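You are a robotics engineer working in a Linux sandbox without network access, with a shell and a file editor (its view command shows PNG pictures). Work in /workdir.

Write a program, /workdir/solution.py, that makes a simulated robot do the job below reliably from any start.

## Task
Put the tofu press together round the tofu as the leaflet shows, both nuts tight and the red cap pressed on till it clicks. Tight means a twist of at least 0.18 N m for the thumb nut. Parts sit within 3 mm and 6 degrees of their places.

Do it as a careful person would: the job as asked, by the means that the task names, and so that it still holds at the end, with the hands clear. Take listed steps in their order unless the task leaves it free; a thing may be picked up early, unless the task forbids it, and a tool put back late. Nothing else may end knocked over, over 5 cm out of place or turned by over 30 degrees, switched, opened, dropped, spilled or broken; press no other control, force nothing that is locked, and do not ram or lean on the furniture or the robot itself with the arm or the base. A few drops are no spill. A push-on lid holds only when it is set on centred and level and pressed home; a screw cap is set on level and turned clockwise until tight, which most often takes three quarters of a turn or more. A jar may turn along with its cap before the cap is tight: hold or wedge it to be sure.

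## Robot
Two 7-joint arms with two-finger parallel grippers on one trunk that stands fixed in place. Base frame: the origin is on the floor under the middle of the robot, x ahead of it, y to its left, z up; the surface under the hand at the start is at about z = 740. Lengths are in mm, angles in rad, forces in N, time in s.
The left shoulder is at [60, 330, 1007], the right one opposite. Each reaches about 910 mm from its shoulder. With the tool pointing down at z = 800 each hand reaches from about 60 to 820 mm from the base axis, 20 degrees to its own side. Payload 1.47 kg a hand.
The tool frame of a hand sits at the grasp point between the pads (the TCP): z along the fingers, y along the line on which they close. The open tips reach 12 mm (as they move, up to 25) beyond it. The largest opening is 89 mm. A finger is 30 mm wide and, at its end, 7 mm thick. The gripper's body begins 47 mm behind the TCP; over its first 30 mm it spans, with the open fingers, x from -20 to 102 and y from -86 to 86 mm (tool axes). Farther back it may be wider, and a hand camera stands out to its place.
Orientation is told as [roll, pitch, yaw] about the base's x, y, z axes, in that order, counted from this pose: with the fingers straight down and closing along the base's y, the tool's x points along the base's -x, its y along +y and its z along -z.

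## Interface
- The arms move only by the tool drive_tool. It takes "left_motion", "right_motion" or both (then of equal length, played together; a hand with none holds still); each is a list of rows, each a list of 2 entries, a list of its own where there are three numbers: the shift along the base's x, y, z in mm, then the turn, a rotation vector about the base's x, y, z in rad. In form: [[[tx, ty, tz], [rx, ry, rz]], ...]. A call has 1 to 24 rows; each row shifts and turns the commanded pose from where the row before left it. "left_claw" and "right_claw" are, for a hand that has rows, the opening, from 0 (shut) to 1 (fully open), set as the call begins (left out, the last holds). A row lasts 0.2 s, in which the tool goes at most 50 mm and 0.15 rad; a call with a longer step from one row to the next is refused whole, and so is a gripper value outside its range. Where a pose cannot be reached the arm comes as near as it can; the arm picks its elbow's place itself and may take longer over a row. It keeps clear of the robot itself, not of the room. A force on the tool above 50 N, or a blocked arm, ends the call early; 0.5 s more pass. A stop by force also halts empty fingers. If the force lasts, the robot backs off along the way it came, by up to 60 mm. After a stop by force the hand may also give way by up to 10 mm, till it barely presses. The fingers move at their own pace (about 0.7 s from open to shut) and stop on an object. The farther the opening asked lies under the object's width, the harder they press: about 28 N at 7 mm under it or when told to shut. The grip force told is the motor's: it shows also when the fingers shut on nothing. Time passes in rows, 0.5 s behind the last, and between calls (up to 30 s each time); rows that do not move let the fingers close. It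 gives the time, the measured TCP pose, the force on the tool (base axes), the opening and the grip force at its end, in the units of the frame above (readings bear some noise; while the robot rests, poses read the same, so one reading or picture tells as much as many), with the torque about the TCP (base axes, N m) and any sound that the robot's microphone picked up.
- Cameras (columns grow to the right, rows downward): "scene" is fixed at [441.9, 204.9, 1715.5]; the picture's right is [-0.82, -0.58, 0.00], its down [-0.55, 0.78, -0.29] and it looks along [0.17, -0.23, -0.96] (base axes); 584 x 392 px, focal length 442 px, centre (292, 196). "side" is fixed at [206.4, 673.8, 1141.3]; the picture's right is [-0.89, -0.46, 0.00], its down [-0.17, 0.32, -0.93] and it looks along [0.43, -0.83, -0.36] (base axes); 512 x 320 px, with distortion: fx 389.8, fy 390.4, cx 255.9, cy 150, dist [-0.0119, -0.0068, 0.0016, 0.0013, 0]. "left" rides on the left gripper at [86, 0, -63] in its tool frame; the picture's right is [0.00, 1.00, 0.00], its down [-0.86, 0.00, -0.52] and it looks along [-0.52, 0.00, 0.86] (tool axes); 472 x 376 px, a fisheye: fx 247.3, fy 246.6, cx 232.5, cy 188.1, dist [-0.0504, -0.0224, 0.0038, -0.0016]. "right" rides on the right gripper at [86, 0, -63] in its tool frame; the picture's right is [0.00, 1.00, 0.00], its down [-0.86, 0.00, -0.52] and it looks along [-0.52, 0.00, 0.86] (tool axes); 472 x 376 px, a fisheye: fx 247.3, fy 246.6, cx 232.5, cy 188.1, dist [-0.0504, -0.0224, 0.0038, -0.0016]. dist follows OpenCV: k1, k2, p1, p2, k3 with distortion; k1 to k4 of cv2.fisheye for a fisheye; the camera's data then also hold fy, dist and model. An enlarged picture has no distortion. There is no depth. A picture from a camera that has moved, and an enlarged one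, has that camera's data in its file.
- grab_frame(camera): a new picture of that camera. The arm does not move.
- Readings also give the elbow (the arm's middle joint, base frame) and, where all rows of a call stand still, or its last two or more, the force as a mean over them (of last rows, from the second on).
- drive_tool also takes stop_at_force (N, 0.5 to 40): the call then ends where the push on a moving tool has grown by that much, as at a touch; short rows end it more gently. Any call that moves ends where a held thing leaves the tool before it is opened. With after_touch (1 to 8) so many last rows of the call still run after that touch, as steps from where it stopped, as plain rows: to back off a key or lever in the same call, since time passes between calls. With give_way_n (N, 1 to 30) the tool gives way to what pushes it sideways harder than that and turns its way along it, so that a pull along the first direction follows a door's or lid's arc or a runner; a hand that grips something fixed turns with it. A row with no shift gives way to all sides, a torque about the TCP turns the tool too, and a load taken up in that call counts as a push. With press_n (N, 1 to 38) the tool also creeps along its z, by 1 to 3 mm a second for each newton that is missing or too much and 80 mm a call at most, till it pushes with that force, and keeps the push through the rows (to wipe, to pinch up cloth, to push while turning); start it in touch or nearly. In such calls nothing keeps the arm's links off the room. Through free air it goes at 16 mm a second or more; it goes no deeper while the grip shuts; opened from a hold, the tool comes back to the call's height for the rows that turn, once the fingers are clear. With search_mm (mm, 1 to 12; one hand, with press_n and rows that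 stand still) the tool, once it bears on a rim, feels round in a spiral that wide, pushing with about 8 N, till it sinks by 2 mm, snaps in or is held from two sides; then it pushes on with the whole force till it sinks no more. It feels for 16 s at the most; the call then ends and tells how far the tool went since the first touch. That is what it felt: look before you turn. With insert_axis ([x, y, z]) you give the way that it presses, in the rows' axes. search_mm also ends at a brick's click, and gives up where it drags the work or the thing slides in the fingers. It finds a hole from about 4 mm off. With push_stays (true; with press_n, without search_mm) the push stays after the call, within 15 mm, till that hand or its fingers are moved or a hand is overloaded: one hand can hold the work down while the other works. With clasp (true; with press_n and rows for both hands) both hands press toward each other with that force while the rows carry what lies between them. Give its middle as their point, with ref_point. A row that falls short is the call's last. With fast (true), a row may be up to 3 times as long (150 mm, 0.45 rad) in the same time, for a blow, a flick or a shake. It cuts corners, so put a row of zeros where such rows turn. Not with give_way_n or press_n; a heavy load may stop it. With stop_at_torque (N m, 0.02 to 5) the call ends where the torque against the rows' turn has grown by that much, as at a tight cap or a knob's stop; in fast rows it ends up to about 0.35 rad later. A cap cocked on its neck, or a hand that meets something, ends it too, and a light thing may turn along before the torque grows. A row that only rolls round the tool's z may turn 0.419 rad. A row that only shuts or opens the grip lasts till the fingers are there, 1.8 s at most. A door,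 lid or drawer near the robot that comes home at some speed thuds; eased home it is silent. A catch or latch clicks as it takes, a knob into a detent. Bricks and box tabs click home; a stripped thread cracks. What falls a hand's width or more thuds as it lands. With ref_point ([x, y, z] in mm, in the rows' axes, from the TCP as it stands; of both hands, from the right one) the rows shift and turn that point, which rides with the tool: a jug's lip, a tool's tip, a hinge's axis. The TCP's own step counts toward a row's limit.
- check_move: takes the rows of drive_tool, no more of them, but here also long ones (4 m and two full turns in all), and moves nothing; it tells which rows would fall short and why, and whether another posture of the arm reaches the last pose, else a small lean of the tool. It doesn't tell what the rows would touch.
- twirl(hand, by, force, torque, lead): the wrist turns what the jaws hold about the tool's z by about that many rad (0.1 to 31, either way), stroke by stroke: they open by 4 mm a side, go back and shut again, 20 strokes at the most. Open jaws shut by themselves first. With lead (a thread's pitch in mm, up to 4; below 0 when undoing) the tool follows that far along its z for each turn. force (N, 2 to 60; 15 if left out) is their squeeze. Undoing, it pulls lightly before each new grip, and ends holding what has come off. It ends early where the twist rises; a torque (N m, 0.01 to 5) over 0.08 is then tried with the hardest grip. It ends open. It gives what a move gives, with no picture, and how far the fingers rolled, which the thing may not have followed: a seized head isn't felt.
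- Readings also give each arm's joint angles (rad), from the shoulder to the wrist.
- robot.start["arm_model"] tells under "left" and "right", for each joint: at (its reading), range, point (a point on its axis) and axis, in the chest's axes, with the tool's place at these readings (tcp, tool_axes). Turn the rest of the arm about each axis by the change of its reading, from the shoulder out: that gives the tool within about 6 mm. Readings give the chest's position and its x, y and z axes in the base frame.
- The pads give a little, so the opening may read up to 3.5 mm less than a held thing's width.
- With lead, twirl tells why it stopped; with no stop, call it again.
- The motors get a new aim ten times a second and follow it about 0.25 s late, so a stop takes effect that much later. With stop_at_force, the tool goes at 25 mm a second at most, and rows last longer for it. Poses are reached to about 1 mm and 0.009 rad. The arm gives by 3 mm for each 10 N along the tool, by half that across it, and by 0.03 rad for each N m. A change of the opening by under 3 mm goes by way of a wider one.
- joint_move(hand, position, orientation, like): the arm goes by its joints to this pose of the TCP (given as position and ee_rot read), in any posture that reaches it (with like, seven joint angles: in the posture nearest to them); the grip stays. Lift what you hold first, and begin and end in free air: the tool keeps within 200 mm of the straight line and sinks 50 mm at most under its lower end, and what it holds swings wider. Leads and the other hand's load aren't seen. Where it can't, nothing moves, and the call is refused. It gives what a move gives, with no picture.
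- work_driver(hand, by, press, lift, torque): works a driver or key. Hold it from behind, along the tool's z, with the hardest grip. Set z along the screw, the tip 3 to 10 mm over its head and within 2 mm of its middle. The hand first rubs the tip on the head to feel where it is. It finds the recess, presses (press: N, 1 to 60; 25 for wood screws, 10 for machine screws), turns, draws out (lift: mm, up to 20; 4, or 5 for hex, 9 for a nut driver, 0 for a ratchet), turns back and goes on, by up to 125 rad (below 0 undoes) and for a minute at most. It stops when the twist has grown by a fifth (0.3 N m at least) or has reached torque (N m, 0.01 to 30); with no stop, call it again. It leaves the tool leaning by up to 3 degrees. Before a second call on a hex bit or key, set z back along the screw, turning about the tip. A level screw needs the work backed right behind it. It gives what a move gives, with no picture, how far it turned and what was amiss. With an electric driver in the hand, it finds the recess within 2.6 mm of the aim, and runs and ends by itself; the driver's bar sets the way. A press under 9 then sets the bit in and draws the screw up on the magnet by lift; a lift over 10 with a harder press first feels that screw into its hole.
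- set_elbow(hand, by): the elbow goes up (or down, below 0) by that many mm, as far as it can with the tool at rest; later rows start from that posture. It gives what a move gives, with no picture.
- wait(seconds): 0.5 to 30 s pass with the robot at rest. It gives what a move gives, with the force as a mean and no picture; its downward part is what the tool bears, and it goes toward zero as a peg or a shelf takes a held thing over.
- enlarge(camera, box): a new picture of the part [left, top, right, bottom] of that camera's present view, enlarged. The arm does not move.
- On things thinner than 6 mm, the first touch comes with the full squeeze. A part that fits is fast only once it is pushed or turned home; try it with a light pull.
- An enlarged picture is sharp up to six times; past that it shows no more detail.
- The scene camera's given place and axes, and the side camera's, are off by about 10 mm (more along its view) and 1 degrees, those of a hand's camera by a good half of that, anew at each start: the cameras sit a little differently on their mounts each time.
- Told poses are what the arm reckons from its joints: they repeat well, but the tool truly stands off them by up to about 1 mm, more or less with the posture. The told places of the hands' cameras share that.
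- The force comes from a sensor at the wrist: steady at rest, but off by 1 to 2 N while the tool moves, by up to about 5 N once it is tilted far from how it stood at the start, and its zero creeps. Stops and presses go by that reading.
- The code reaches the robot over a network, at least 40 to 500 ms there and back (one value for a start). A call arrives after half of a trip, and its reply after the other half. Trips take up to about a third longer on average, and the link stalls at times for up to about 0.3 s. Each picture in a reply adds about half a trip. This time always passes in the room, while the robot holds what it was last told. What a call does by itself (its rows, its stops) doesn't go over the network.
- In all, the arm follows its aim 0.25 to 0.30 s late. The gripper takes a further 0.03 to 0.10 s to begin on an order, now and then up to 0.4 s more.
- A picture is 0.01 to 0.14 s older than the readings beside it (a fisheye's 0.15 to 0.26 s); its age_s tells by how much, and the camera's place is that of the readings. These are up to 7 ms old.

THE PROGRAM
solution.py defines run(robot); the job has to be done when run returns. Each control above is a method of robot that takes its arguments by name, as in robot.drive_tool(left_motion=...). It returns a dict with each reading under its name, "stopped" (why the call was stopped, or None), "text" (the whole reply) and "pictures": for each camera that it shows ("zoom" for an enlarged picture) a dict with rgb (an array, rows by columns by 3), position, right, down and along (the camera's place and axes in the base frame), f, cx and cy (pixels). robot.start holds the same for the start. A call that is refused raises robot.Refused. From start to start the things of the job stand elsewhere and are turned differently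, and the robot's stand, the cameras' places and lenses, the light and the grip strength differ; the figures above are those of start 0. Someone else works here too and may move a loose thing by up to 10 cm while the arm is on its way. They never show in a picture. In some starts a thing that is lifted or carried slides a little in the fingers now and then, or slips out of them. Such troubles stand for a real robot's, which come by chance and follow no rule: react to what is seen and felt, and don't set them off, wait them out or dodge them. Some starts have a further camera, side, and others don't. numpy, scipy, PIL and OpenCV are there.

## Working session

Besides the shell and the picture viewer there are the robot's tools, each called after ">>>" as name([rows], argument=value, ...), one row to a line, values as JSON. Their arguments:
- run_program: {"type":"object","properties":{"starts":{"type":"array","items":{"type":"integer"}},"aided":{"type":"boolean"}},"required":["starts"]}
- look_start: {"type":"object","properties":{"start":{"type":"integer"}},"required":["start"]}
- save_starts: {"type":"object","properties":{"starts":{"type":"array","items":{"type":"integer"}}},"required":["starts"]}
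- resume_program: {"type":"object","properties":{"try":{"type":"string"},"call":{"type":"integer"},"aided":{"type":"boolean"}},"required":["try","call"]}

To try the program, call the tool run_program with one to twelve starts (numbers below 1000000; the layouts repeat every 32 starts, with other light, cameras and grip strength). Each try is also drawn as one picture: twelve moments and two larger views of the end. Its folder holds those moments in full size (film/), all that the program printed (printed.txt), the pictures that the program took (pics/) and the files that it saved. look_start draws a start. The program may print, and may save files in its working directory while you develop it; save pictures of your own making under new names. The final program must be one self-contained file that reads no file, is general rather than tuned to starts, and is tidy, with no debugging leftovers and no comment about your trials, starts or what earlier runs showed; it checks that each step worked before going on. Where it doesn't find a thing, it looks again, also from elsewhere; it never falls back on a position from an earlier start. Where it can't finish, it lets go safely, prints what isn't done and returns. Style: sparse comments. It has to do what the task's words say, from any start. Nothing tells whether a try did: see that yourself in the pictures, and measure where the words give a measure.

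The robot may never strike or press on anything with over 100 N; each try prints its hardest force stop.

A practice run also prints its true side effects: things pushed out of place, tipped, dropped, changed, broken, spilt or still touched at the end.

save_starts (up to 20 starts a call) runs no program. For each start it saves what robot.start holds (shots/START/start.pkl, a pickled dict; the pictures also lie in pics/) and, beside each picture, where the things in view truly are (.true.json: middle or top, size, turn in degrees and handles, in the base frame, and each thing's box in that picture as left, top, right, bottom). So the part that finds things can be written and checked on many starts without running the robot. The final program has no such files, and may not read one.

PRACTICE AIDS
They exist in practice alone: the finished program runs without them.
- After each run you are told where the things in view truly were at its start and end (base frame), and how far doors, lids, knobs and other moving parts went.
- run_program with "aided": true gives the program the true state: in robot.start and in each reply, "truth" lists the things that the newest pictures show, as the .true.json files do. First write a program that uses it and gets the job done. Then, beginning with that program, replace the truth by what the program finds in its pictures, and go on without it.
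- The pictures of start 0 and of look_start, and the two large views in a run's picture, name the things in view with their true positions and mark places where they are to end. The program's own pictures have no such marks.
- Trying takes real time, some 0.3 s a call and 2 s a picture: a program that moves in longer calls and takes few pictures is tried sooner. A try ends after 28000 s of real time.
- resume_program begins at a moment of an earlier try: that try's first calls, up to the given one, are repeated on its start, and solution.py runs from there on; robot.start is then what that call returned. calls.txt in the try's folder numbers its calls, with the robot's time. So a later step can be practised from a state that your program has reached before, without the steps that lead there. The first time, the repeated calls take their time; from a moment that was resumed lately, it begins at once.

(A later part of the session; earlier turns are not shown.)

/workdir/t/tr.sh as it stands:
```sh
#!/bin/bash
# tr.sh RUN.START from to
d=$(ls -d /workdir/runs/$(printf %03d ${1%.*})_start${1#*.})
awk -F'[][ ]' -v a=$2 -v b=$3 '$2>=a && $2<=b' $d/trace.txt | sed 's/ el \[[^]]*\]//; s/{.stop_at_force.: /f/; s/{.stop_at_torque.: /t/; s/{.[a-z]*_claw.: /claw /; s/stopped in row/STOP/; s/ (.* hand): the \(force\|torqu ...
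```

>>> run_program(starts=[32,33,34,35,36,37,38,39,40,41,42,43], aided=true)

```text
start 32: the program ran to its end; ended at 882 s after 518 calls; force stops 0; side effects: none; picture: runs/021_start32/film.png
truly, at the start (base frame, mm): press base middle [645.0, -30.0, 807.0], turned -90.0 degrees; drain grid middle [537.0, 242.0, 748.0], turned 60.0 degrees; firm tofu block middle [707.0, 241.0, 762.0], turned -91.0 degrees; tofu mould middle [608.0, -365.0, 769.0], turned 25.0 degrees; press plate middle [678.0, -241.0, 757.0], turned 13.0 degrees; cross bar middle [792.0, 43.0, 748.0], turned 86.0 degrees; thumb nut middle [503.0, 26.0, 749.0], turned -142.0 degrees; thumb nut middle [799.0, -270.0, 749.0], turned -136.0 degrees; spout cap middle [557.0, -185.0, 750.0], turned -173.0 degrees; tofu dish middle [707.0, 241.0, 745.0], turned -88.0 degrees
truly, at the end (base frame, mm): press base middle [645.0, -30.0, 807.0], turned -91.0 degrees; drain grid middle [654.0, -30.0, 772.0], turned 89.0 degrees; firm tofu block middle [654.0, -31.0, 798.0], turned -91.0 degrees; tofu mould middle [654.0, -30.0, 799.0], turned 89.0 degrees; press plate middle [654.0, -29.0, 833.0], turned 90.0 degrees; cross bar middle [654.0, -30.0, 859.0], turned 89.0 degrees; thumb nut middle [655.0, 58.0, 876.0], turned -12.0 degrees; thumb nut middle [652.0, -118.0, 876.0], turned -54.0 degrees; spout cap middle [597.0, -79.0, 780.0], turned -165.0 degrees
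Setback: the views of the base do not agree.
The press is put together.
calls 518 pictures 129 sim 882 real 1370 cpu 95

start 33: the program ran to its end; ended at 651 s after 417 calls; force stops 0; side effects: none; picture: runs/021_start33/film.png
truly, at the start (base frame, mm): press base middle [639.0, 95.0, 807.0], turned 94.0 degrees; drain grid middle [563.0, 379.0, 748.0], turned 118.0 degrees; firm tofu block middle [498.0, 210.0, 758.0], turned -93.0 degrees; tofu mould middle [659.0, -266.0, 769.0], turned -5.0 degrees; press plate middle [563.0, -133.0, 757.0], turned 23.0 degrees; cross bar middle [799.0, 290.0, 748.0], turned -98.0 degrees; thumb nut middle [516.0, 92.0, 749.0], turned 166.0 degrees; thumb nut middle [425.0, 7.0, 749.0], turned 28.0 degrees; spout cap middle [806.0, -1.0, 750.0], turned 56.0 degrees
truly, at the end (base frame, mm): press base middle [637.0, 97.0, 807.0], turned 93.0 degrees; drain grid middle [629.0, 96.0, 772.0], turned 93.0 degrees; firm tofu block middle [628.0, 97.0, 798.0], turned -87.0 degrees; tofu mould middle [628.0, 97.0, 799.0], turned 93.0 degrees; press plate middle [627.0, 96.0, 833.0], turned 93.0 degrees; cross bar middle [629.0, 96.0, 859.0], turned -87.0 degrees; thumb nut middle [624.0, 184.0, 876.0], turned 173.0 degrees; thumb nut middle [634.0, 8.0, 876.0], turned 39.0 degrees; spout cap middle [682.0, 149.0, 780.0], turned 100.0 degrees
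The press is put together.
calls 417 pictures 99 sim 651 real 1047 cpu 94

start 34: the program ran to its end; ended at 815 s after 497 calls; force stops 0; side effects: none; picture: runs/021_start34/film.png
truly, at the start (base frame, mm): press base middle [685.0, 96.0, 807.0], turned -90.0 degrees; drain grid middle [507.0, 45.0, 748.0], turned -90.0 degrees; firm tofu block middle [733.0, 458.0, 758.0], turned 158.0 degrees; tofu mould middle [706.0, -197.0, 769.0], turned -97.0 degrees; press plate middle [720.0, -319.0, 757.0], turned -180.0 degrees; cross bar middle [803.0, 109.0, 748.0], turned -99.0 degrees; thumb nut middle [416.0, 297.0, 749.0], turned 107.0 degrees; thumb nut middle [707.0, -80.0, 749.0], turned 140.0 degrees; spout cap middle [373.0, -111.0, 750.0], turned -90.0 degrees; tofu dish middle [695.0, 310.0, 745.0], turned -90.0 degrees
truly, at the end (base frame, mm): press base middle [670.0, 104.0, 807.0], turned -98.0 degrees; drain grid middle [678.0, 103.0, 772.0], turned -98.0 degrees; firm tofu block middle [678.0, 103.0, 798.0], turned 82.0 degrees; tofu mould middle [679.0, 103.0, 799.0], turned -98.0 degrees; press plate middle [678.0, 104.0, 833.0], turned -98.0 degrees; cross bar middle [679.0, 103.0, 859.0], turned -98.0 degrees; thumb nut middle [690.0, 190.0, 876.0], turned 73.0 degrees; thumb nut middle [666.0, 16.0, 876.0], turned 116.0 degrees; spout cap middle [615.0, 61.0, 780.0], turned -51.0 degrees
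Setback: the grid has slipped out of the left hand.
Setback: the plate has slipped out of the right hand.
The press is put together.
calls 497 pictures 135 sim 815 real 1217 cpu 110

start 35: the program ran to its end; ended at 654 s after 401 calls; force stops 0; side effects: none; picture: runs/021_start35/film.png
truly, at the start (base frame, mm): press base middle [522.0, -9.0, 807.0], turned -135.0 degrees; drain grid middle [424.0, 209.0, 748.0], turned -157.0 degrees; firm tofu block middle [624.0, 371.0, 758.0], turned 154.0 degrees; tofu mould middle [415.0, -279.0, 769.0], turned -118.0 degrees; press plate middle [773.0, 56.0, 757.0], turned 174.0 degrees; cross bar middle [711.0, -147.0, 748.0], turned -77.0 degrees; thumb nut middle [489.0, 296.0, 749.0], turned -15.0 degrees; thumb nut middle [900.0, -193.0, 749.0], turned 81.0 degrees; spout cap middle [599.0, -222.0, 750.0], turned -145.0 degrees; tofu dish middle [695.0, 210.0, 745.0], turned -90.0 degrees
truly, at the end (base frame, mm): press base middle [522.0, -10.0, 807.0], turned -135.0 degrees; drain grid middle [528.0, -16.0, 772.0], turned -135.0 degrees; firm tofu block middle [528.0, -16.0, 798.0], turned 46.0 degrees; tofu mould middle [528.0, -16.0, 799.0], turned 45.0 degrees; press plate middle [527.0, -16.0, 833.0], turned -135.0 degrees; cross bar middle [527.0, -16.0, 859.0], turned -135.0 degrees; thumb nut middle [589.0, 47.0, 876.0], turned -53.0 degrees; thumb nut middle [465.0, -78.0, 876.0], turned -143.0 degrees; spout cap middle [452.0, -12.0, 780.0], turned -141.0 degrees
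The press is put together.
calls 401 pictures 94 sim 654 real 1005 cpu 72

start 36: the program ran to its end; ended at 990 s after 649 calls; force stops 0; side effects: none; picture: runs/021_start36/film.png
truly, at the start (base frame, mm): press base middle [709.0, -22.0, 807.0], turned -11.0 degrees; drain grid middle [383.0, 212.0, 748.0], turned -138.0 degrees; firm tofu block middle [659.0, 255.0, 762.0], turned -89.0 degrees; tofu mould middle [386.0, -160.0, 769.0], turned -173.0 degrees; press plate middle [669.0, -324.0, 757.0], turned 114.0 degrees; cross bar middle [476.0, 15.0, 748.0], turned -146.0 degrees; thumb nut middle [761.0, 174.0, 749.0], turned 176.0 degrees; thumb nut middle [803.0, -206.0, 749.0], turned 101.0 degrees; spout cap middle [569.0, -306.0, 750.0], turned 116.0 degrees; tofu dish middle [659.0, 255.0, 745.0], turned -86.0 degrees
truly, at the end (base frame, mm): press base middle [636.0, -73.0, 807.0], turned -42.0 degrees; drain grid middle [641.0, -66.0, 772.0], turned 138.0 degrees; firm tofu block middle [642.0, -66.0, 798.0], turned -42.0 degrees; tofu mould middle [641.0, -66.0, 799.0], turned 138.0 degrees; press plate middle [640.0, -66.0, 833.0], turned 138.0 degrees; cross bar middle [642.0, -66.0, 859.0], turned 138.0 degrees; thumb nut middle [576.0, -8.0, 876.0], turned 129.0 degrees; thumb nut middle [707.0, -126.0, 876.0], turned -149.0 degrees; spout cap middle [641.0, -142.0, 780.0], turned 34.0 degrees
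Setback: the plate has slipped out of the right hand.
Setback: the bar has slipped out of the right hand.
Setback: the right hand was stopped: stopped in row 1 (right hand): the held thing left the tool.
Setback: the plate has left its place.
Setback: row 1 steps farther than a row can; nothing moved.
The press is put together.
calls 649 pictures 171 sim 990 real 1457 cpu 108

start 37: the program ran to its end; ended at 723 s after 444 calls; force stops 0; side effects: none; picture: runs/021_start37/film.png
truly, at the start (base frame, mm): press base middle [676.0, -27.0, 807.0], turned -76.0 degrees; drain grid middle [487.0, 212.0, 748.0], turned 161.0 degrees; firm tofu block middle [604.0, 372.0, 758.0], turned 78.0 degrees; tofu mould middle [612.0, -275.0, 769.0], turned 137.0 degrees; press plate middle [678.0, -427.0, 757.0], turned -73.0 degrees; cross bar middle [464.0, -54.0, 748.0], turned 35.0 degrees; thumb nut middle [421.0, 306.0, 749.0], turned -39.0 degrees; thumb nut middle [772.0, -272.0, 749.0], turned -17.0 degrees; spout cap middle [505.0, -239.0, 750.0], turned -131.0 degrees; tofu dish middle [695.0, 210.0, 745.0], turned -90.0 degrees
truly, at the end (base frame, mm): press base middle [675.0, -28.0, 807.0], turned -76.0 degrees; drain grid middle [682.0, -25.0, 772.0], turned 104.0 degrees; firm tofu block middle [682.0, -25.0, 798.0], turned 104.0 degrees; tofu mould middle [682.0, -25.0, 799.0], turned 104.0 degrees; press plate middle [681.0, -24.0, 833.0], turned -76.0 degrees; cross bar middle [682.0, -26.0, 859.0], turned 104.0 degrees; thumb nut middle [661.0, 59.0, 876.0], turned 50.0 degrees; thumb nut middle [704.0, -111.0, 876.0], turned 4.0 degrees; spout cap middle [640.0, -88.0, 780.0], turned -61.0 degrees
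Setback: the tofu has slipped out of the left hand.
The press is put together.
calls 444 pictures 113 sim 723 real 1102 cpu 85

start 38: the program ran to its end; ended at 722 s after 409 calls; force stops 0; side effects: none; picture: runs/021_start38/film.png
truly, at the start (base frame, mm): press base middle [545.0, -161.0, 807.0], turned 142.0 degrees; drain grid middle [559.0, 147.0, 748.0], turned -100.0 degrees; firm tofu block middle [716.0, 397.0, 758.0], turned 86.0 degrees; tofu mould middle [829.0, -416.0, 769.0], turned -38.0 degrees; press plate middle [577.0, -355.0, 757.0], turned -16.0 degrees; cross bar middle [765.0, -105.0, 748.0], turned -90.0 degrees; thumb nut middle [539.0, 9.0, 749.0], turned -125.0 degrees; thumb nut middle [793.0, -258.0, 749.0], turned -40.0 degrees; spout cap middle [677.0, -409.0, 750.0], turned -91.0 degrees; tofu dish middle [745.0, 160.0, 745.0], turned -90.0 degrees
truly, at the end (base frame, mm): press base middle [544.0, -161.0, 807.0], turned 141.0 degrees; drain grid middle [539.0, -167.0, 772.0], turned -39.0 degrees; firm tofu block middle [539.0, -167.0, 798.0], turned -39.0 degrees; tofu mould middle [539.0, -167.0, 799.0], turned -39.0 degrees; press plate middle [540.0, -167.0, 833.0], turned -39.0 degrees; cross bar middle [539.0, -166.0, 859.0], turned -39.0 degrees; thumb nut middle [470.0, -112.0, 876.0], turned 173.0 degrees; thumb nut middle [607.0, -222.0, 876.0], turned 44.0 degrees; spout cap middle [535.0, -92.0, 780.0], turned 3.0 degrees
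Setback: the cap did not click.
The press is put together.
calls 409 pictures 100 sim 722 real 1126 cpu 128

start 39: the program ran to its end; ended at 807 s after 497 calls; force stops 0; side effects: none; picture: runs/021_start39/film.png
truly, at the start (base frame, mm): press base middle [499.0, 4.0, 807.0], turned -26.0 degrees; drain grid middle [686.0, 112.0, 748.0], turned 79.0 degrees; firm tofu block middle [727.0, 421.0, 758.0], turned 119.0 degrees; tofu mould middle [880.0, -298.0, 769.0], turned 1.0 degrees; press plate middle [681.0, -433.0, 757.0], turned -64.0 degrees; cross bar middle [822.0, 155.0, 748.0], turned -90.0 degrees; thumb nut middle [554.0, 265.0, 749.0], turned 145.0 degrees; thumb nut middle [766.0, -205.0, 749.0], turned 42.0 degrees; spout cap middle [669.0, -238.0, 750.0], turned 156.0 degrees
truly, at the end (base frame, mm): press base middle [498.0, 4.0, 807.0], turned -26.0 degrees; drain grid middle [502.0, 11.0, 772.0], turned -26.0 degrees; firm tofu block middle [503.0, 11.0, 798.0], turned 154.0 degrees; tofu mould middle [503.0, 11.0, 799.0], turned -26.0 degrees; press plate middle [503.0, 11.0, 833.0], turned -26.0 degrees; cross bar middle [503.0, 11.0, 859.0], turned 154.0 degrees; thumb nut middle [423.0, 49.0, 876.0], turned 146.0 degrees; thumb nut middle [581.0, -28.0, 876.0], turned 145.0 degrees; spout cap middle [522.0, -61.0, 780.0], turned -113.0 degrees
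Setback: the views of the base do not agree.
Setback: the views of the base do not agree.
The press is put together.
calls 497 pictures 119 sim 807 real 1242 cpu 85

start 40: the program ran to its end; ended at 694 s after 450 calls; force stops 0; side effects: none; picture: runs/021_start40/film.png
truly, at the start (base frame, mm): press base middle [501.0, 19.0, 807.0], turned 176.0 degrees; drain grid middle [591.0, 260.0, 748.0], turned 175.0 degrees; firm tofu block middle [744.0, 142.0, 762.0], turned -116.0 degrees; tofu mould middle [539.0, -143.0, 769.0], turned 153.0 degrees; press plate middle [650.0, -374.0, 757.0], turned 141.0 degrees; cross bar middle [799.0, -68.0, 748.0], turned 94.0 degrees; thumb nut middle [575.0, 367.0, 749.0], turned 51.0 degrees; thumb nut middle [657.0, -229.0, 749.0], turned -135.0 degrees; spout cap middle [773.0, -241.0, 750.0], turned -86.0 degrees
truly, at the end (base frame, mm): press base middle [499.0, 18.0, 807.0], turned 175.0 degrees; drain grid middle [499.0, 10.0, 772.0], turned 175.0 degrees; firm tofu block middle [499.0, 10.0, 798.0], turned 175.0 degrees; tofu mould middle [499.0, 9.0, 799.0], turned 175.0 degrees; press plate middle [498.0, 10.0, 833.0], turned 175.0 degrees; cross bar middle [499.0, 10.0, 859.0], turned 175.0 degrees; thumb nut middle [411.0, 18.0, 876.0], turned 26.0 degrees; thumb nut middle [586.0, 2.0, 876.0], turned 29.0 degrees; spout cap middle [454.0, 70.0, 780.0], turned 36.0 degrees
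The press is put together.
calls 450 pictures 108 sim 694 real 1040 cpu 61

start 41: the program ran to its end; ended at 1031 s after 594 calls; force stops 0; side effects: none; picture: runs/021_start41/film.png
truly, at the start (base frame, mm): press base middle [603.0, 49.0, 807.0], turned 24.0 degrees; drain grid middle [483.0, 342.0, 748.0], turned 121.0 degrees; firm tofu block middle [677.0, 467.0, 758.0], turned -46.0 degrees; tofu mould middle [427.0, -145.0, 769.0], turned 170.0 degrees; press plate middle [711.0, -171.0, 757.0], turned -170.0 degrees; cross bar middle [803.0, 51.0, 748.0], turned 90.0 degrees; thumb nut middle [601.0, 337.0, 749.0], turned -34.0 degrees; thumb nut middle [652.0, -386.0, 749.0], turned -14.0 degrees; spout cap middle [479.0, -235.0, 750.0], turned 111.0 degrees; tofu dish middle [695.0, 310.0, 745.0], turned -90.0 degrees
truly, at the end (base frame, mm): press base middle [602.0, 49.0, 807.0], turned 23.0 degrees; drain grid middle [599.0, 57.0, 772.0], turned 23.0 degrees; firm tofu block middle [599.0, 57.0, 798.0], turned -157.0 degrees; tofu mould middle [599.0, 57.0, 799.0], turned 23.0 degrees; press plate middle [600.0, 57.0, 833.0], turned -157.0 degrees; cross bar middle [599.0, 56.0, 859.0], turned 23.0 degrees; thumb nut middle [680.0, 91.0, 876.0], turned 62.0 degrees; thumb nut middle [518.0, 22.0, 876.0], turned 102.0 degrees; spout cap middle [667.0, 24.0, 780.0], turned 98.0 degrees
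Setback: the grid does not go down onto its seat.
The press is put together.
calls 594 pictures 140 sim 1031 real 1448 cpu 91

start 42: the program ran to its end; ended at 673 s after 438 calls; force stops 0; side effects: none; picture: runs/021_start42/film.png
truly, at the start (base frame, mm): press base middle [601.0, 8.0, 807.0], turned -154.0 degrees; drain grid middle [451.0, 186.0, 748.0], turned -35.0 degrees; firm tofu block middle [837.0, 232.0, 758.0], turned -109.0 degrees; tofu mould middle [600.0, -222.0, 769.0], turned -116.0 degrees; press plate middle [766.0, -283.0, 757.0], turned 172.0 degrees; cross bar middle [802.0, -23.0, 748.0], turned -101.0 degrees; thumb nut middle [604.0, 300.0, 749.0], turned -45.0 degrees; thumb nut middle [609.0, -401.0, 749.0], turned 5.0 degrees; spout cap middle [765.0, -429.0, 750.0], turned -1.0 degrees; tofu dish middle [745.0, 210.0, 745.0], turned -90.0 degrees
truly, at the end (base frame, mm): press base middle [601.0, 8.0, 807.0], turned -154.0 degrees; drain grid middle [605.0, 1.0, 772.0], turned -154.0 degrees; firm tofu block middle [605.0, 2.0, 798.0], turned -154.0 degrees; tofu mould middle [605.0, 1.0, 799.0], turned -154.0 degrees; press plate middle [606.0, 2.0, 833.0], turned -154.0 degrees; cross bar middle [605.0, 1.0, 859.0], turned -154.0 degrees; thumb nut middle [683.0, 40.0, 876.0], turned -29.0 degrees; thumb nut middle [525.0, -38.0, 876.0], turned 106.0 degrees; spout cap middle [535.0, 29.0, 780.0], turned -17.0 degrees
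The press is put together.
calls 438 pictures 103 sim 672 real 1055 cpu 67

start 43: the program ran to its end; ended at 669 s after 395 calls; force stops 0; side effects: none; picture: runs/021_start43/film.png
truly, at the start (base frame, mm): press base middle [639.0, 77.0, 807.0], turned -85.0 degrees; drain grid middle [480.0, 324.0, 748.0], turned 137.0 degrees; firm tofu block middle [491.0, 183.0, 758.0], turned 69.0 degrees; tofu mould middle [733.0, -247.0, 769.0], turned -167.0 degrees; press plate middle [547.0, -316.0, 757.0], turned 47.0 degrees; cross bar middle [761.0, 69.0, 748.0], turned -94.0 degrees; thumb nut middle [595.0, 267.0, 749.0], turned 85.0 degrees; thumb nut middle [501.0, -146.0, 749.0], turned 59.0 degrees; spout cap middle [640.0, -127.0, 750.0], turned -35.0 degrees
truly, at the end (base frame, mm): press base middle [639.0, 77.0, 807.0], turned -85.0 degrees; drain grid middle [647.0, 77.0, 772.0], turned 95.0 degrees; firm tofu block middle [647.0, 78.0, 798.0], turned 95.0 degrees; tofu mould middle [647.0, 78.0, 799.0], turned -85.0 degrees; press plate middle [647.0, 79.0, 833.0], turned 95.0 degrees; cross bar middle [647.0, 78.0, 859.0], turned -85.0 degrees; thumb nut middle [639.0, 165.0, 876.0], turned 40.0 degrees; thumb nut middle [654.0, -10.0, 876.0], turned 85.0 degrees; spout cap middle [595.0, 23.0, 780.0], turned 16.0 degrees
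The press is put together.
calls 395 pictures 95 sim 669 real 1017 cpu 80
```

```bash
cd /workdir && cp -r src bak/v2d && python3 t/summ.py 21; grep -n "SETBACK" runs/021_*/trace.txt | cut -c1-150
```

```text
32 lean 0.41 j3 0.9 j7 2.63 F 6 leant 0 jm 0 elb 20 tw [0.48, 0.47] {'cap': 12} cap:snap
33 lean 0.52 j3 0.8 j7 2.43 F 6 leant 0 jm 0 elb 15 tw [0.48, 0.5] {'cap': 2} cap:snap
34 lean 0.50 j3 0.8 j7 2.71 F 4 leant 0 jm 0 elb 18 tw [0.49, 0.55] {'cap': 3} cap:snap
35 lean 0.48 j3 0.9 j7 2.81 F 6 leant 0 jm 0 elb 10 tw [0.53, 0.49] {'cap': 2} cap:snap
36 lean 0.48 j3 0.8 j7 2.74 F 7 leant 0 jm 0 elb 43 tw [0.52, 0.56] {'cap': 6} cap:snap
37 lean 0.54 j3 0.8 j7 2.82 F 5 leant 0 jm 0 elb 22 tw [0.45, 0.5] {'cap': 4} cap:snap
38 lean 0.39 j3 0.6 j7 3.05 F 4 leant 0 jm 1 elb 11 tw [0.48, 0.52] {'cap': 2} cap:snap
39 lean 0.42 j3 0.9 j7 2.65 F 5 leant 0 jm 0 elb 18 tw [0.49, 0.48] {'cap': 5, 'grid': 4} cap:snap
40 lean 0.42 j3 0.7 j7 3.01 F 8 leant 0 jm 0 elb 16 tw [0.49, 0.44, 0.59] {'cap': 5, 'grid': 3} cap:snap
41 lean 0.40 j3 0.6 j7 3.05 F 6 leant 0 jm 1 elb 29 tw [0.48, 0.48] {'grid': 15} cap:snap
42 lean 0.49 j3 0.7 j7 2.71 F 5 leant 0 jm 1 elb 24 tw [0.48, 0.5] {'cap': 4} cap:snap
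43 lean 0.53 j3 0.9 j7 2.70 F 6 leant 0 jm 0 elb 20 tw [0.46, 0.52] {'cap': 2} cap:snap
runs/021_start32/trace.txt:47:[26 47s] !! SETBACK the views of the base do not agree
runs/021_start34/trace.txt:166:[104 183s] !! SETBACK the grid has slipped out of the left hand
runs/021_start34/trace.txt:379:[241 408s] !! SETBACK the plate has slipped out of the right hand
runs/021_start36/trace.txt:377:[245 355s] !! SETBACK the plate has slipped out of the right hand
runs/021_start36/trace.txt:481:[319 465s] !! SETBACK the bar has slipped out of the right hand
runs/021_start36/trace.txt:484:[320 466s] !! SETBACK the right hand was stopped: stopped in row 1 (right hand): the held thing left the tool
runs/021_start36/trace.txt:540:[366 545s] !! SETBACK the plate has left its place
runs/021_start37/trace.txt:245:[151 249s] !! SETBACK the tofu has slipped out of the left hand
runs/021_start38/trace.txt:104:[59 123s] !! SETBACK the cap did not click
runs/021_start39/trace.txt:44:[25 40s] !! SETBACK the views of the base do not agree
runs/021_start39/trace.txt:214:[128 218s] !! SETBACK the views of the base do not agree
runs/021_start41/trace.txt:339:[236 389s] !! SETBACK the grid does not go down onto its seat
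```

```bash
cd /workdir && for s in 32 36 39 40; do echo == $s; awk '/-- insert/{n++} n==1' runs/021_start$s/trace.txt | sed '/verify/q' | grep "stop_at_force\|fit base\|fit cap" | sed 's/ el \[[^]]*\]//; s/{.stop_at_force.: /f/; s/stopped in row.*//' | cut -c1-125; done
```

```text
== 32
[79 161s]    fit cap 0.92 [597.3 -79.9 802.5] 0.3 [-0.3 -0.1] d [ 0.1 -0.   0. ] err [ 0.2  0.1 -0.5] 0.2 tilt 0/0
[80 161s]    fit base 0.96 [646.1 -29.7 739.7] -89.9 [ 0. -0.] d [ 0.2 -0.5 -0.1] err [1.1 0.3 0.2] 0.1 tilt 0/0
[83 167s]   . r 13 [  0.    0.  -18.2] f3} [598.2, -79.8, 809.1] F [-0.3, 0.4, 0.1] M 0.0 w 19.6 24.0 j7 -2.58 
[86 170s]    fit cap 1.00 [597.9 -80.2 802.9] 0.0 [-0.   0.1] d [-0. -0. -0.] err [-0.1 -0.1 -0.1] -0.1 tilt 0/0
[87 170s]    fit base 0.96 [645.8 -29.8 739.6] -89.8 [ 0. -0.] d [-0.3 -0.  -0.1] err [0.8 0.2 0.1] 0.2 tilt 0/0
[90 176s]   . r 12 [  0.    0.  -17.5] f3} [598.0, -79.5, 809.0] F [-0.3, 0.4, 0.1] M -0.01 w 19.6 24.0 j7 -2.581 
[93 179s]    fit cap 1.00 [599.2 -79.8 802.5] 0.5 [-0.  0.] d [ 0.1 -0.   0. ] err [ 0.2  0.2 -0.5] 0.4 tilt 0/0
[94 179s]    fit base 0.96 [645.9 -29.5 739.8] -89.8 [-0. -0.] d [0.1 0.2 0.2] err [0.9 0.4 0.3] 0.2 tilt 0/0
[97 184s]   . r 13 [  0.    0.  -18.8] f3} [598.0, -80.2, 809.1] F [-0.8, 0.2, 0.3] M -0.01 w 19.6 24.0 j7 -2.585 
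[100 188s]    fit cap 1.00 [598.  -80.3 802.1] 0.1 [-0.1  0.5] d [0. 0. 0.] err [ 0.  -0.2  0.1] -0.0 tilt 0/0
[101 188s]    fit base 0.97 [645.8 -29.4 739.8] -89.8 [ 0. -0.] d [-0.1  0.1 -0. ] err [0.8 0.5 0.3] 0.2 tilt 0/0
[104 194s]   . r 13 [  0.   0. -18.] f3} [596.7, -79.4, 808.1] F [-0.1, 0.0, 0.1] M 0.0 w 19.6 23.6 j7 -2.578 
[107 197s]    fit cap 1.00 [598.3 -78.8 802.9] 0.1 [-0.1  0.5] d [-0. -0. -0.] err [ 0.3  0.3 -0.1] -0.0 tilt 0/0
[108 197s]    fit base 0.96 [645.9 -29.6 739.6] -89.9 [ 0. -0.] d [ 0.1 -0.1 -0.1] err [0.9 0.4 0.1] 0.1 tilt 0/0
[111 202s]   . r 12 [  0.    0.  -17.7] f3} [598.0, -78.6, 809.4] F [-0.4, 0.1, 0.0] M 0.0 w 19.6 24.0 j7 -2.576 
[114 206s]    fit cap 1.00 [598.  -80.6 802.7] 0.2 [0.3 0.1] d [0. 0. 0.] err [ 0.1 -0.6 -0.3] 0.0 tilt 0/0
[115 206s]    fit base 0.94 [645.9 -29.7 739.6] -89.9 [ 0. -0.] d [ 0.  -0.2  0. ] err [0.9 0.2 0.1] 0.1 tilt 0/0
[118 211s]   . r 13 [  0.   0. -18.] f3} [597.9, -80.2, 808.4] F [-0.5, 0.5, 0.0] M 0.0 w 19.6 23.7 j7 -2.571 
[121 214s]    fit cap 1.00 [598.9 -77.8 802.3] 0.1 [-0.   0.1] d [ 0. -0. -0.] err [-0.1  0.2  0.3] -0.0 tilt 0/0
[122 214s]    fit base 0.98 [645.9 -29.7 739.6] -89.9 [-0. -0.] d [-0.   0.  -0.1] err [0.9 0.3 0.1] 0.1 tilt 0/0
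[125 220s]   . r 13 [  0.    0.  -18.1] f3} [598.8, -79.5, 809.6] F [0.2, 0.3, 0.1] M 0.0 w 19.6 23.6 j7 -2.567 
[128 223s]    fit cap 1.00 [596.8 -80.6 802.3] 0.1 [-0.   0.1] d [-0. -0. -0.] err [-0.2 -0.6  0.3] -0.0 tilt 0/0
[129 223s]    fit base 0.95 [645.9 -29.8 739.6] -89.8 [-0. -0.] d [ 0.  -0.1 -0. ] err [0.9 0.2 0.1] 0.2 tilt 0/0
[132 229s]   . r 13 [  0.    0.  -18.9] f3} [596.9, -80.7, 808.1] F [-0.1, 0.5, 0.0] M -0.01 w 19.6 24.2 j7 -2.569 
[135 232s]    fit cap 1.00 [596.5 -79.7 802.4] 0.1 [0.3 0.1] d [ 0. -0.  0.] err [-0.4 -0.7  0.4] -0.0 tilt 0/0
[136 232s]    fit base 0.94 [646.1 -29.9 739.7] -89.9 [-0. -0.] d [ 0.3 -0.1  0.1] err [1.1 0.1 0.2] 0.1 tilt 0/0
[139 237s]   . r 12 [  0.    0.  -17.9] f3} [596.9, -78.7, 808.5] F [-0.3, 0.2, 0.2] M 0.0 w 19.6 24.2 j7 -2.564 
[142 241s]    fit cap 1.00 [598.8 -80.7 802.8] 0.3 [ 0. -0.] d [-0. -0. -0.] err [-0.2 -0.7 -0.2] 0.2 tilt 0/0
[143 241s]    fit base 0.96 [645.8 -29.8 739.6] -89.8 [-0. -0.] d [-0.4  0.  -0. ] err [0.7 0.1 0.1] 0.2 tilt 0/0
[146 246s]   . r 13 [  0.    0.  -18.4] f3} [598.8, -81.2, 809.6] F [0.0, 0.0, -0.2] M 0.0 w 19.6 24.2 j7 -2.56 
[149 249s]    fit cap 1.00 [600.  -80.  803.4] -0.2 [-0.3 -0.2] d [ 0. -0.  0.] err [-0.  -0.1 -0.6] 0.7 tilt 0/0
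[150 249s]    fit base 0.97 [645.9 -29.5 739.8] -89.8 [-0. -0.] d [0.2 0.3 0.1] err [0.9 0.4 0.3] 0.2 tilt 0/0
[153 255s]   . r 12 [  0.    0.  -17.8] f3} [599.6, -80.0, 809.7] F [-0.1, 0.2, 0.5] M -0.01 w 19.6 23.8 j7 -2.566 
[156 258s]    fit cap 1.00 [596.2 -80.4 802.3] 0.3 [ 0.1 -0.1] d [-0. -0. -0.] err [ 0.2 -0.4 -0.7] 0.2 tilt 0/0
[157 258s]    fit base 0.98 [645.7 -29.5 739.5] -89.8 [-0. -0.] d [-0.3  0.1 -0.3] err [ 0.6  0.5 -0. ] 0.2 tilt 0/0
[160 265s]   . r 13 [  0.    0.  -18.2] f3} [596.4, -79.6, 801.0] F [0.6, 0.0, 0.5] M 0.0 w 19.6 23.6 j7 -2.553 
[161 268s]   . r 19 [  0.   0. -18.] f16} [596.4, -79.9, 799.8] F [0.7, 0.0, -0.2] M 0.03 w 19.3 24.4 j7 -2.555 
== 36
[92 161s]    fit cap 0.32 [ 642.1 -139.6  802.8] -86.2 [-0.2 -0. ] d [-0.  -0.1  0. ] err [ 0.1 -0.6 -1.2] 1.6 tilt 0/0
[92 161s]    fit cap 0.95 [ 641.7 -140.   803.3] -86.2 [-0.   0.1] d [-0.5 -0.4  0.5] err [-0.3 -0.9 -0.7] 1.6 tilt 0/0
[93 161s]    fit base 0.97 [637.  -70.4 740. ] -41.3 [ 0. -0.] d [0.5 0.1 0. ] err [ 0.  -0.4  0.5] -0.3 tilt 0/0
[96 165s]   . r 12 [  0.    0.  -17.6] f3} [643.9, -139.3, 807.7] F [-0.1, -0.3, 0.1] M -0.01 w 19.5 27.9 j7 -0.653 
[99 168s]    fit cap 0.92 [ 643.2 -139.8  803.4] -86.7 [-0.   0.1] d [ 0.   0.1 -0. ] err [-0.8 -0.8 -0.6] 1.1 tilt 0/0
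[100 168s]    fit base 0.98 [636.9 -70.3 740. ] -41.4 [ 0. -0.] d [-0.1  0.1  0. ] err [-0.1 -0.3  0.5] -0.4 tilt 0/0
[103 173s]   . r 12 [  0.    0.  -17.5] f3} [643.6, -139.1, 807.9] F [0.2, -0.3, 0.3] M 0.01 w 19.5 28.1 j7 -0.651 
[106 175s]    fit cap 0.89 [ 642.1 -140.7  803.7] -86.3 [0.1 0.4] d [-0. -0.  0.] err [-0.9 -0.7 -0.3] 1.4 tilt 0/0
[107 175s]    fit base 0.97 [637.2 -70.3 740.1] -41.4 [ 0. -0.] d [ 0.4 -0.1  0.1] err [ 0.3 -0.4  0.6] -0.4 tilt 0/0
[110 180s]   . r 12 [  0.    0.  -17.6] f3} [644.2, -140.0, 808.1] F [0.1, 0.0, 0.3] M 0.0 w 19.5 28.1 j7 -0.649 
[113 183s]    fit cap 0.97 [ 643.1 -139.4  803. ] -86.4 [-0.2  0.2] d [-0.1 -0.1  0. ] err [-0.9 -0.4 -1. ] 1.4 tilt 0/0
[114 183s]    fit base 0.98 [637.  -70.5 740.2] -41.4 [ 0.1 -0. ] d [-0.3 -0.2  0.1] err [ 0.  -0.6  0.7] -0.4 tilt 0/0
[117 187s]   . r 13 [  0.   0. -18.] f3} [643.8, -138.0, 808.5] F [0.1, -0.2, 0.2] M 0.01 w 19.5 27.7 j7 -0.635 
[120 190s]    fit cap 1.00 [ 643.5 -139.4  802.9] -86.6 [ 0.  -0.1] d [-0.  0.  0.] err [-0.5 -0.4 -0.1] 1.2 tilt 0/0
[121 190s]    fit base 0.98 [636.9 -70.5 740.2] -41.4 [ 0.1 -0. ] d [-0.  0.  0.] err [-0.  -0.5  0.7] -0.4 tilt 0/0
[124 194s]   . r 13 [  0.    0.  -18.1] f3} [644.3, -139.8, 808.0] F [-0.1, -0.3, 0.5] M 0.01 w 19.5 27.8 j7 -0.634 
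[127 197s]    fit cap 0.92 [ 642.7 -140.1  803.3] -86.0 [ 0.  -0.1] d [ 0.   0.1 -0. ] err [-0.3 -0.1 -0.7] 1.7 tilt 0/0
[128 197s]    fit base 0.98 [637.  -70.3 740.1] -41.4 [ 0.1 -0. ] d [ 0.1  0.3 -0.2] err [ 0.1 -0.3  0.6] -0.4 tilt 0/0
[131 202s]   . r 12 [  0.    0.  -17.7] f3} [643.2, -139.5, 800.5] F [1.3, -0.4, 0.8] M 0.0 w 19.5 27.8 j7 -0.632 
[132 206s]   . r 19 [  0.   0. -18.] f16} [643.4, -139.5, 799.5] F [1.1, -0.6, 1.1] M 0.02 w 19.5 28.4 j7 -0.63 
== 39
[75 136s]    fit cap 1.00 [523.5 -61.5 802.5] 109.4 [0.1 0. ] d [-0.  -0.1  0. ] err [-0.5  0.5 -0.5] -1.6 tilt 0/0
[76 136s]    fit base 0.96 [498.8   3.5 740. ] -25.7 [-0.  0.] d [-0.2  0.2  0. ] err [-0.2 -0.5  0.5] 0.3 tilt 0/0
[79 141s]   . r 12 [  0.    0.  -17.9] f3} [523.6, -61.5, 808.1] F [-0.2, 0.2, 0.0] M 0.02 w 19.6 26.9 j7 0.682 
[82 144s]    fit cap 1.00 [523.1 -61.6 803.2] 109.4 [0.1 0. ] d [-0.1  0.   0. ] err [ 0.1  0.4 -0.8] -1.6 tilt 0/0
[83 144s]    fit base 0.96 [498.6   3.6 740.3] -25.7 [-0.  0.] d [-0.2  0.1  0.2] err [-0.4 -0.4  0.8] 0.3 tilt 0/0
[86 149s]   . r 13 [  0.    0.  -18.5] f3} [523.7, -61.1, 808.3] F [-0.2, 0.2, 0.7] M 0.0 w 19.6 27.1 j7 0.682 
[89 152s]    fit cap 1.00 [523.  -60.3 803.8] 109.4 [0.1 0.1] d [ 0.  -0.1 -0. ] err [-0.  -0.3 -0.2] -2.6 tilt 0/0
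[90 152s]    fit base 0.96 [498.8   3.4 740.1] -25.7 [-0.  0.] d [ 0.2 -0.2 -0.1] err [-0.2 -0.6  0.6] 0.3 tilt 0/0
[93 158s]   . r 12 [  0.    0.  -17.6] f3} [523.5, -61.1, 808.6] F [-0.4, 0.1, 0.6] M 0.02 w 19.6 27.0 j7 0.681 
[96 161s]    fit cap 1.00 [523.2 -62.4 802.7] 109.4 [0.1 0.1] d [ 0. -0. -0.] err [-0.8 -0.4 -0.3] -2.6 tilt 0/0
[97 161s]    fit base 0.96 [498.9   3.8 740.1] -25.7 [-0.  0.] d [0.1 0.4 0. ] err [-0.2 -0.2  0.6] 0.3 tilt 0/0
[100 166s]   . r 12 [  0.   0. -18.] f3} [523.4, -61.8, 808.1] F [-0.2, 0.3, 0.3] M 0.01 w 19.6 27.4 j7 0.681 
[103 169s]    fit cap 1.00 [523.4 -61.8 802.4] 109.1 [-0.1 -0.1] d [ 0.1  0.  -0. ] err [-0.6  0.2 -0.6] -1.9 tilt 0/0
[104 169s]    fit base 0.97 [499.1   3.7 740. ] -25.7 [-0.  0.] d [ 0.2 -0.1 -0.1] err [ 0.  -0.3  0.5] 0.3 tilt 0/0
[107 175s]   . r 13 [  0.    0.  -18.3] f3} [523.1, -61.4, 800.9] F [0.0, 0.3, 0.5] M 0.01 w 19.6 26.9 j7 0.688 
[108 178s]   . r 19 [  0.   0. -18.] f16} [522.7, -61.2, 799.6] F [0.5, 0.2, 0.2] M -0.01 w 19.6 27.5 j7 0.688 
== 40
[61 100s]    fit cap 0.48 [454.   69.7 802.8] 131.9 [-0.2 -0.1] d [-0.1 -0.   0. ] err [ 1.  -0.4 -0.2] -1.7 tilt 0/0
[61 100s]    fit cap 1.00 [452.8  69.2 802.5] 131.9 [ 0.1 -0. ] d [-1.3 -0.4 -0.2] err [-0.2 -0.8 -0.5] -1.7 tilt 0/0
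[62 100s]    fit base 0.99 [501.3  18.3 740.1] 176.5 [-0.  0.] d [ 0.7 -0.3  0.1] err [ 0.3 -0.6  0.6] 0.5 tilt 0/0
[65 105s]   . r 12 [  0.    0.  -17.8] f3} [455.1, 69.3, 808.8] F [0.6, 0.0, 0.1] M -0.01 w 19.7 28.0 j7 0.552 
[68 108s]    fit cap 1.00 [454.9  68.9 803.3] 131.4 [ 0.1 -0. ] d [-0.1  0.   0. ] err [-0.1 -1.1 -0.7] -2.2 tilt 0/0
[69 108s]    fit base 0.99 [501.1  18.4 740.1] 176.5 [-0.  0.] d [-0.1  0.1 -0. ] err [ 0.1 -0.6  0.6] 0.5 tilt 0/0
[72 114s]   . r 13 [  0.    0.  -18.1] f3} [454.8, 70.1, 809.3] F [0.6, -0.2, 0.4] M 0.0 w 19.7 28.0 j7 0.552 
[75 117s]    fit cap 1.00 [453.5  70.4 803.2] 131.4 [-0.  -0.2] d [-0.1  0.   0. ] err [-0.5 -0.6 -0.8] -2.2 tilt 0/1
[76 117s]    fit base 1.00 [501.   18.4 740.2] 176.5 [-0.  0.] d [-0.2 -0.   0.1] err [-0.  -0.6  0.7] 0.5 tilt 0/0
[79 122s]   . r 12 [  0.    0.  -17.6] f3} [454.4, 70.3, 809.5] F [0.6, -0.4, 0.6] M 0.01 w 19.7 28.0 j7 0.552 
[82 126s]    fit cap 1.00 [453.8  69.4 803.1] 131.9 [ 0.  -0.2] d [-0.1 -0.1  0. ] err [-0.2 -0.6 -0.9] -1.7 tilt 0/1
[83 126s]    fit base 0.99 [501.2  18.3 740.2] 176.5 [-0.  0.] d [ 0.2 -0.1  0. ] err [ 0.1 -0.7  0.7] 0.5 tilt 0/0
[86 131s]   . r 12 [  0.    0.  -17.9] f3} [455.6, 69.1, 810.1] F [0.2, 0.1, 0.3] M 0.0 w 19.7 28.0 j7 0.55 
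[89 134s]    fit cap 1.00 [452.9  69.5 803.2] 131.5 [0.  0.2] d [-0.1  0.   0. ] err [-0.1 -1.5 -0.8] -2.2 tilt 0/1
[90 134s]    fit base 1.00 [501.1  18.5 740.4] 176.5 [-0.  0.] d [-0.1  0.2  0.2] err [ 0.1 -0.5  0.9] 0.5 tilt 0/0
[93 140s]   . r 12 [  0.    0.  -17.9] f3} [454.9, 69.6, 802.3] F [0.4, -0.1, 0.8] M 0.0 w 19.7 27.9 j7 0.553 
[94 143s]   . r 19 [  0.   0. -18.] f16} [454.6, 69.8, 801.0] F [0.6, 0.0, -0.6] M 0.0 w 19.7 27.5 j7 0.553 
```

```bash
cd /workdir && t/tr.sh 21.38 45 100 | grep -v set_elbow | cut -c1-140
```

```text
[45 98s]   . r 1 [0. 0. 0.] claw 13.0} [677.3, -409.1, 771.1] F [0.0, 0.2, 0.1] M 0.0 w 19.9 16.3 j7 1.707 
[46 100s]   . r 6 [ 0.  0. 25.] f8} [677.4, -409.2, 795.9] F [-0.1, 0.3, -0.2] M -0.02 w 19.9 16.7 j7 1.716 
[47 100s]    moved spout cap [ 677. -409.  775.] -91.0 0
[47 100s]    fit cap 0.94 [ 677. -410.  765.] -3.1 [-0.  0.] d [ 0.1 -0.   0.3] err [ 0. -1. -0.] -2.1 tilt 0/0
[48 100s] -- insert right real 234 cpu 39
[49 104s]   . r 6 [ 25.  169.2   0. ]  [702.0, -241.2, 795.5] F [0.1, 0.1, -0.2] M -0.01 w 19.9 16.6 j7 1.414 
[50 107s]   . r 6 [-55.3 191.3   0.4]  [647.4, -49.2, 797.2] F [-0.1, 0.2, 0.0] M 0.0 w 19.9 16.7 j7 1.004 
[51 108s]   . r 5 [-93.4 -16.5  36.7]  [553.8, -66.0, 833.1] F [0.2, 0.3, 0.2] M 0.01 w 19.9 16.4 j7 0.778 
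[52 110s]   . r 4 [-19.7 -25.3   0.8]  [534.4, -91.0, 834.1] F [0.0, 0.2, 0.0] M 0.0 w 19.9 16.9 j7 0.749 
[53 110s]    moved spout cap [535. -91. 813.] 10.0 0
[53 110s]    fit cap 1.00 [535.4 -91.2 803.2] 97.2 [-0.4  0. ] d [-0.1 -0.   0. ] err [ 0.4 -0.2  0.2] -2.8 tilt 0/0
[54 110s]    fit base 0.95 [ 545.8 -160.5  740.2] 142.2 [ 0. -0.] d [ 0.8 -0.1  0.2] err [0.8 0.5 0.7] 0.2 tilt 0/0
[55 112s]   . r 3 [  0.4  -0.4 -17. ]  [534.6, -91.9, 817.4] F [0.1, 0.5, 0.2] M 0.0 w 19.9 16.4 j7 0.744 
[56 113s]   . r 2 [ 0.1  0.2 -2.2]  [534.9, -91.6, 815.0] F [0.0, 0.2, 0.0] M 0.01 w 19.9 16.6 j7 0.745 
[57 116s]   . r 12 [  0.    0.  -17.9] f3} [535.2, -91.4, 802.5] F [0.1, 0.1, 0.6] M 0.01 w 19.9 16.7 j7 0.747 STOP 10
[58 120s]   . r 19 [  0.   0. -18.] f16} [536.0, -91.7, 796.4] F [1.7, 0.2, -0.3] M 0.01 w 19.9 17.3 j7 0.747 STOP 17
[59 123s]   . r 19 [  0.   0. -18.] f22} [535.8, -91.6, 796.3] F [0.3, -0.5, 1.0] M 0.01 w 19.9 16.6 j7 0.752 STOP 13
[59 123s] !! SETBACK the cap did not click
[59 123s] -- clear_hands real 265 cpu 39
[60 125s]   . r 5 [ 0.  0. 20.] f8} [534.5, -91.3, 816.3] F [-0.1, 0.3, 0.1] M 0.01 w 19.9 16.9 j7 0.744 
[61 125s]    moved spout cap [534. -91. 800.] 9.0 0
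[61 125s] -- lay_down right real 270 cpu 40
[63 129s]   . r 8 [ 60.7  59.1 -27.4]  [595.3, -33.1, 788.4] F [-0.2, 0.0, 0.1] M 0.01 w 19.9 17.4 j7 0.365 
[64 132s]   . r 13 [  0.   0. -24.] f2.5} [595.5, -32.2, 766.9] F [-0.4, -0.2, 0.6] M 0.0 w 19.9 16.9 j7 0.368 STOP 13
[65 133s]   . r 1 [0. 0. 0.] claw 31.9} [595.6, -32.1, 766.8] F [-0.2, 0.0, 0.1] M 0.01 w 31.9 0.1 j7 0.368 
[66 135s]   . r 5 [ 0.  0. 65.]  [595.1, -32.3, 831.6] F [0.0, 0.3, 0.1] M 0.01 w 31.9 0.0 j7 0.354 
[67 138s]   . r 12 [-177.1 -220.7   93.4]  [418.0, -253.1, 925.0] F [-0.3, 0.2, 0.2] M 0.0 w 31.9 0.1 j7 0.452 
[68 140s]   . r 4 [-78.7 -98.    0. ]  [339.1, -350.3, 924.6] F [-0.2, 0.5, 0.3] M -0.01 w 31.9 0.2 j7 0.449 
[69 142s]   . r 6 [-39.1 -49.8  82.5]  [300.4, -400.8, 1007.6] F [-0.2, 0.4, 0.1] M 0.01 w 31.9 0.1 j7 0.428 
[70 142s]    moved spout cap [595. -33. 750.] 38.0 0
[70 142s] == mount cap real 290 cpu 41
[70 142s] -- check_stack real 296 cpu 47
[70 142s] -- take cap real 296 cpu 47
[70 142s] -- calibrate left real 326 cpu 69
[71 172s]   . l 4 [ 22.9 -62.3 -67.9]  [322.5, 337.2, 940.3] F [0.8, -0.4, 0.3] M -0.01 w 88.8 0.0 j7 -1.948 
[72 173s]   . l 3 [ 34.7 -93.1  -0.3]  [357.3, 243.8, 939.4] F [0.8, -0.9, 0.1] M -0.01 w 88.8 0.0 j7 -1.939 
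[73 176s]   . l 5 [  57.1 -155.4    0.6]  [415.0, 90.3, 939.7] F [0.5, -0.9, -0.1] M -0.01 w 88.8 0.1 j7 -1.99 
[74 179s]   . l 11 [  90.8 -251.2    0.3]  [504.9, -162.8, 940.6] F [0.2, -0.3, -0.2] M -0.02 w 88.8 0.0 j7 -2.199 
[75 179s]    fit base 0.83 [ 550.9 -161.1  739.3] 141.5 [-1.  -0.3] d [ 2.4  0.3 -0.7] err [ 5.8 -0.5 -0.2] -0.5 tilt 1/0
[75 179s]    fit base 0.82 [ 550.9 -161.1  739.2] 141.5 [-1.  -0.4] d [ 0.1  0.1 -0.2] err [ 5.8 -0.5 -0.3] -0.5 tilt 1/0
[75 179s]    fit base 0.62 [ 551.9 -161.6  738.6] -38.3 [-1.  -0.7] d [ 1.  -0.5 -0.7] err [ 6.7 -1.4 -0.9] 179.7 tilt 1/0
[76 184s]   . l 13 [ 14.9 -23.1  -0.6]  [520.2, -186.7, 939.5] F [0.2, -0.6, -0.1] M -0.02 w 88.8 0.1 j7 -1.115 
[77 184s]    fit base 0.93 [ 548.1 -155.4  741.7] 141.8 [-0.  -0.7] d [1.  3.1 1.7] err [4.  4.7 2.2] -0.2 tilt 1/0
[78 188s]   . l 13 [25.2 24.5  0.5]  [545.3, -162.0, 939.9] F [0.3, -0.4, -0.4] M -0.02 w 88.8 0.1 j7 -0.056 
[79 188s]    fit base 0.92 [ 541.6 -154.1  741.9] 141.9 [ 0.5 -0.4] d [-0.1 -0.9  1.9] err [-1.9  6.4  2.3] -0.1 tilt 1/0
[79 188s]    fit base 0.93 [ 541.6 -154.1  741.8] 141.9 [ 0.5 -0.4] d [-0.   0.  -0.1] err [-1.9  6.4  2.3] -0.1 tilt 1/0
[79 188s]    fit base 0.50 [ 542.4 -154.7  741.7] -38.1 [-0.1 -1.5] d [ 0.8 -0.5 -0.2] err [-1.7  4.5  2.1] 179.9 tilt 2/0
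[80 193s]   . l 13 [25.2 26.2  0.1]  [571.0, -135.7, 940.8] F [0.5, -0.7, -0.1] M -0.01 w 88.8 0.0 j7 1.005 
[81 193s]    fit base 0.66 [ 537.4 -159.4  743. ] -38.0 [-0.4  0.8] d [3.8 3.6 3. ] err [-7.   2.5  3.5] 180.0 tilt 1/0
[81 193s]    fit base 0.65 [ 537.5 -159.4  743.3] -38.0 [-0.5  0.9] d [ 0.1 -0.   0.2] err [-7.1  2.7  3.8] 180.0 tilt 1/0
[81 193s]    fit base 0.92 [ 537.5 -159.6  742.3] 141.9 [0.3 0.2] d [ 0.1 -0.3 -0.7] err [-6.1  1.6  2.8] -0.1 tilt 0/0
[82 197s]   . l 13 [-21.1  15.   -0.8]  [550.5, -120.4, 940.1] F [1.0, -0.5, 0.1] M -0.02 w 88.8 0.0 j7 2.08 
[83 197s]    fit base 0.67 [ 540.8 -165.2  742.4] -38.3 [0.1 0. ] d [4.3 1.9 2.4] err [-3.1 -4.2  2.9] 179.7 tilt 0/0
[83 197s]    fit base 0.68 [ 540.8 -165.2  742.4] -38.3 [ 0. -0.] d [-0.  0.  0.] err [-3.2 -4.2  2.9] 179.7 tilt 0/0
[83 197s]    fit base 0.90 [ 540.8 -165.2  742.4] 141.7 [0.1 0.2] d [ 0.  -0.  -0.1] err [-3.  -3.9  2.9] -0.3 tilt 0/0
[84 197s] chose left tilt 0 cost 0.00 open 38 
[86 206s]   . l 24 [ 32.7  61.7 -15.1]  [582.3, -58.3, 924.1] F [0.2, -0.7, 0.2] M -0.01 w 88.8 0.1 j7 -0.836 
[87 209s]   . l 14 [ 13.9  26.8 -78. ]  [596.9, -31.3, 847.0] F [0.9, -0.8, 0.1] M -0.01 w 88.8 0.1 j7 -2.075 
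[88 211s]   . l 1 [0. 0. 0.] claw 38.0} [596.6, -31.1, 846.5] F [0.6, -0.5, -0.1] M -0.02 w 37.9 0.0 j7 -2.075 
[89 211s]    fit cap 0.89 [594.8 -31.8 740. ] 122.2 [-0.  0.] d [-1.6  0.3 -0. ] err [-0.2  1.2 -0. ] -0.2 tilt 0/0
[89 211s]    fit nut 0.96 [538.2   9.8 740.1] 32.6 [0. 0.] d [0.9 0.4 0.1] err [-0.8  0.8  0.1] 0.1 tilt 0/0
[89 211s]    fit base 0.88 [ 544.7 -160.1  740. ] 142.1 [0. 0.] d [ 0.7 -0.4  0. ] err [0.7 0.9 0.5] 0.1 tilt 0/0
[90 211s] chose left tilt 0 cost 0.00 open 38 
[91 226s]   . l 4 [ -1.8  -0.7 -52.5]  [594.8, -31.9, 794.0] F [0.3, -0.8, -0.4] M -0.01 w 37.9 0.1 j7 -2.059 
[92 228s]   . l 2 [ 0.   0.1 -2. ]  [595.0, -32.2, 792.0] F [0.6, -0.5, -0.2] M -0.01 w 37.9 0.0 j7 -2.058 
[93 228s]    fit cap 0.97 [595.  -31.9 739.9] 123.0 [0. 0.] d [ 0.1 -0.2 -0. ] err [-0.   1.1 -0.1] 0.6 tilt 0/0
[94 230s]   . l 8 [ -0.    0.3 -22.1] f4} [595.2, -31.7, 769.9] F [0.9, -0.3, -0.4] M 0.0 w 37.9 0.0 j7 -2.053 
[95 232s]   . l 1 [0. 0. 0.] claw 13.0} [595.2, -31.6, 769.7] F [0.9, -0.4, -0.3] M -0.01 w 19.9 16.5 j7 -2.053 
[96 234s]   . l 6 [ 0.  0. 25.] f8} [594.8, -31.7, 794.4] F [0.2, -0.5, -0.4] M -0.01 w 19.9 17.5 j7 -2.059 
[97 234s]    moved spout cap [595. -32. 775.] 38.0 0
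[97 234s]    fit cap 1.00 [594.5 -31.8 765.3] 126.9 [ 0. -0.] d [-0.   0.1  0.7] err [-0.5  0.2  0.3] -1.1 tilt 0/0
[98 234s] -- insert left real 422 cpu 89
```

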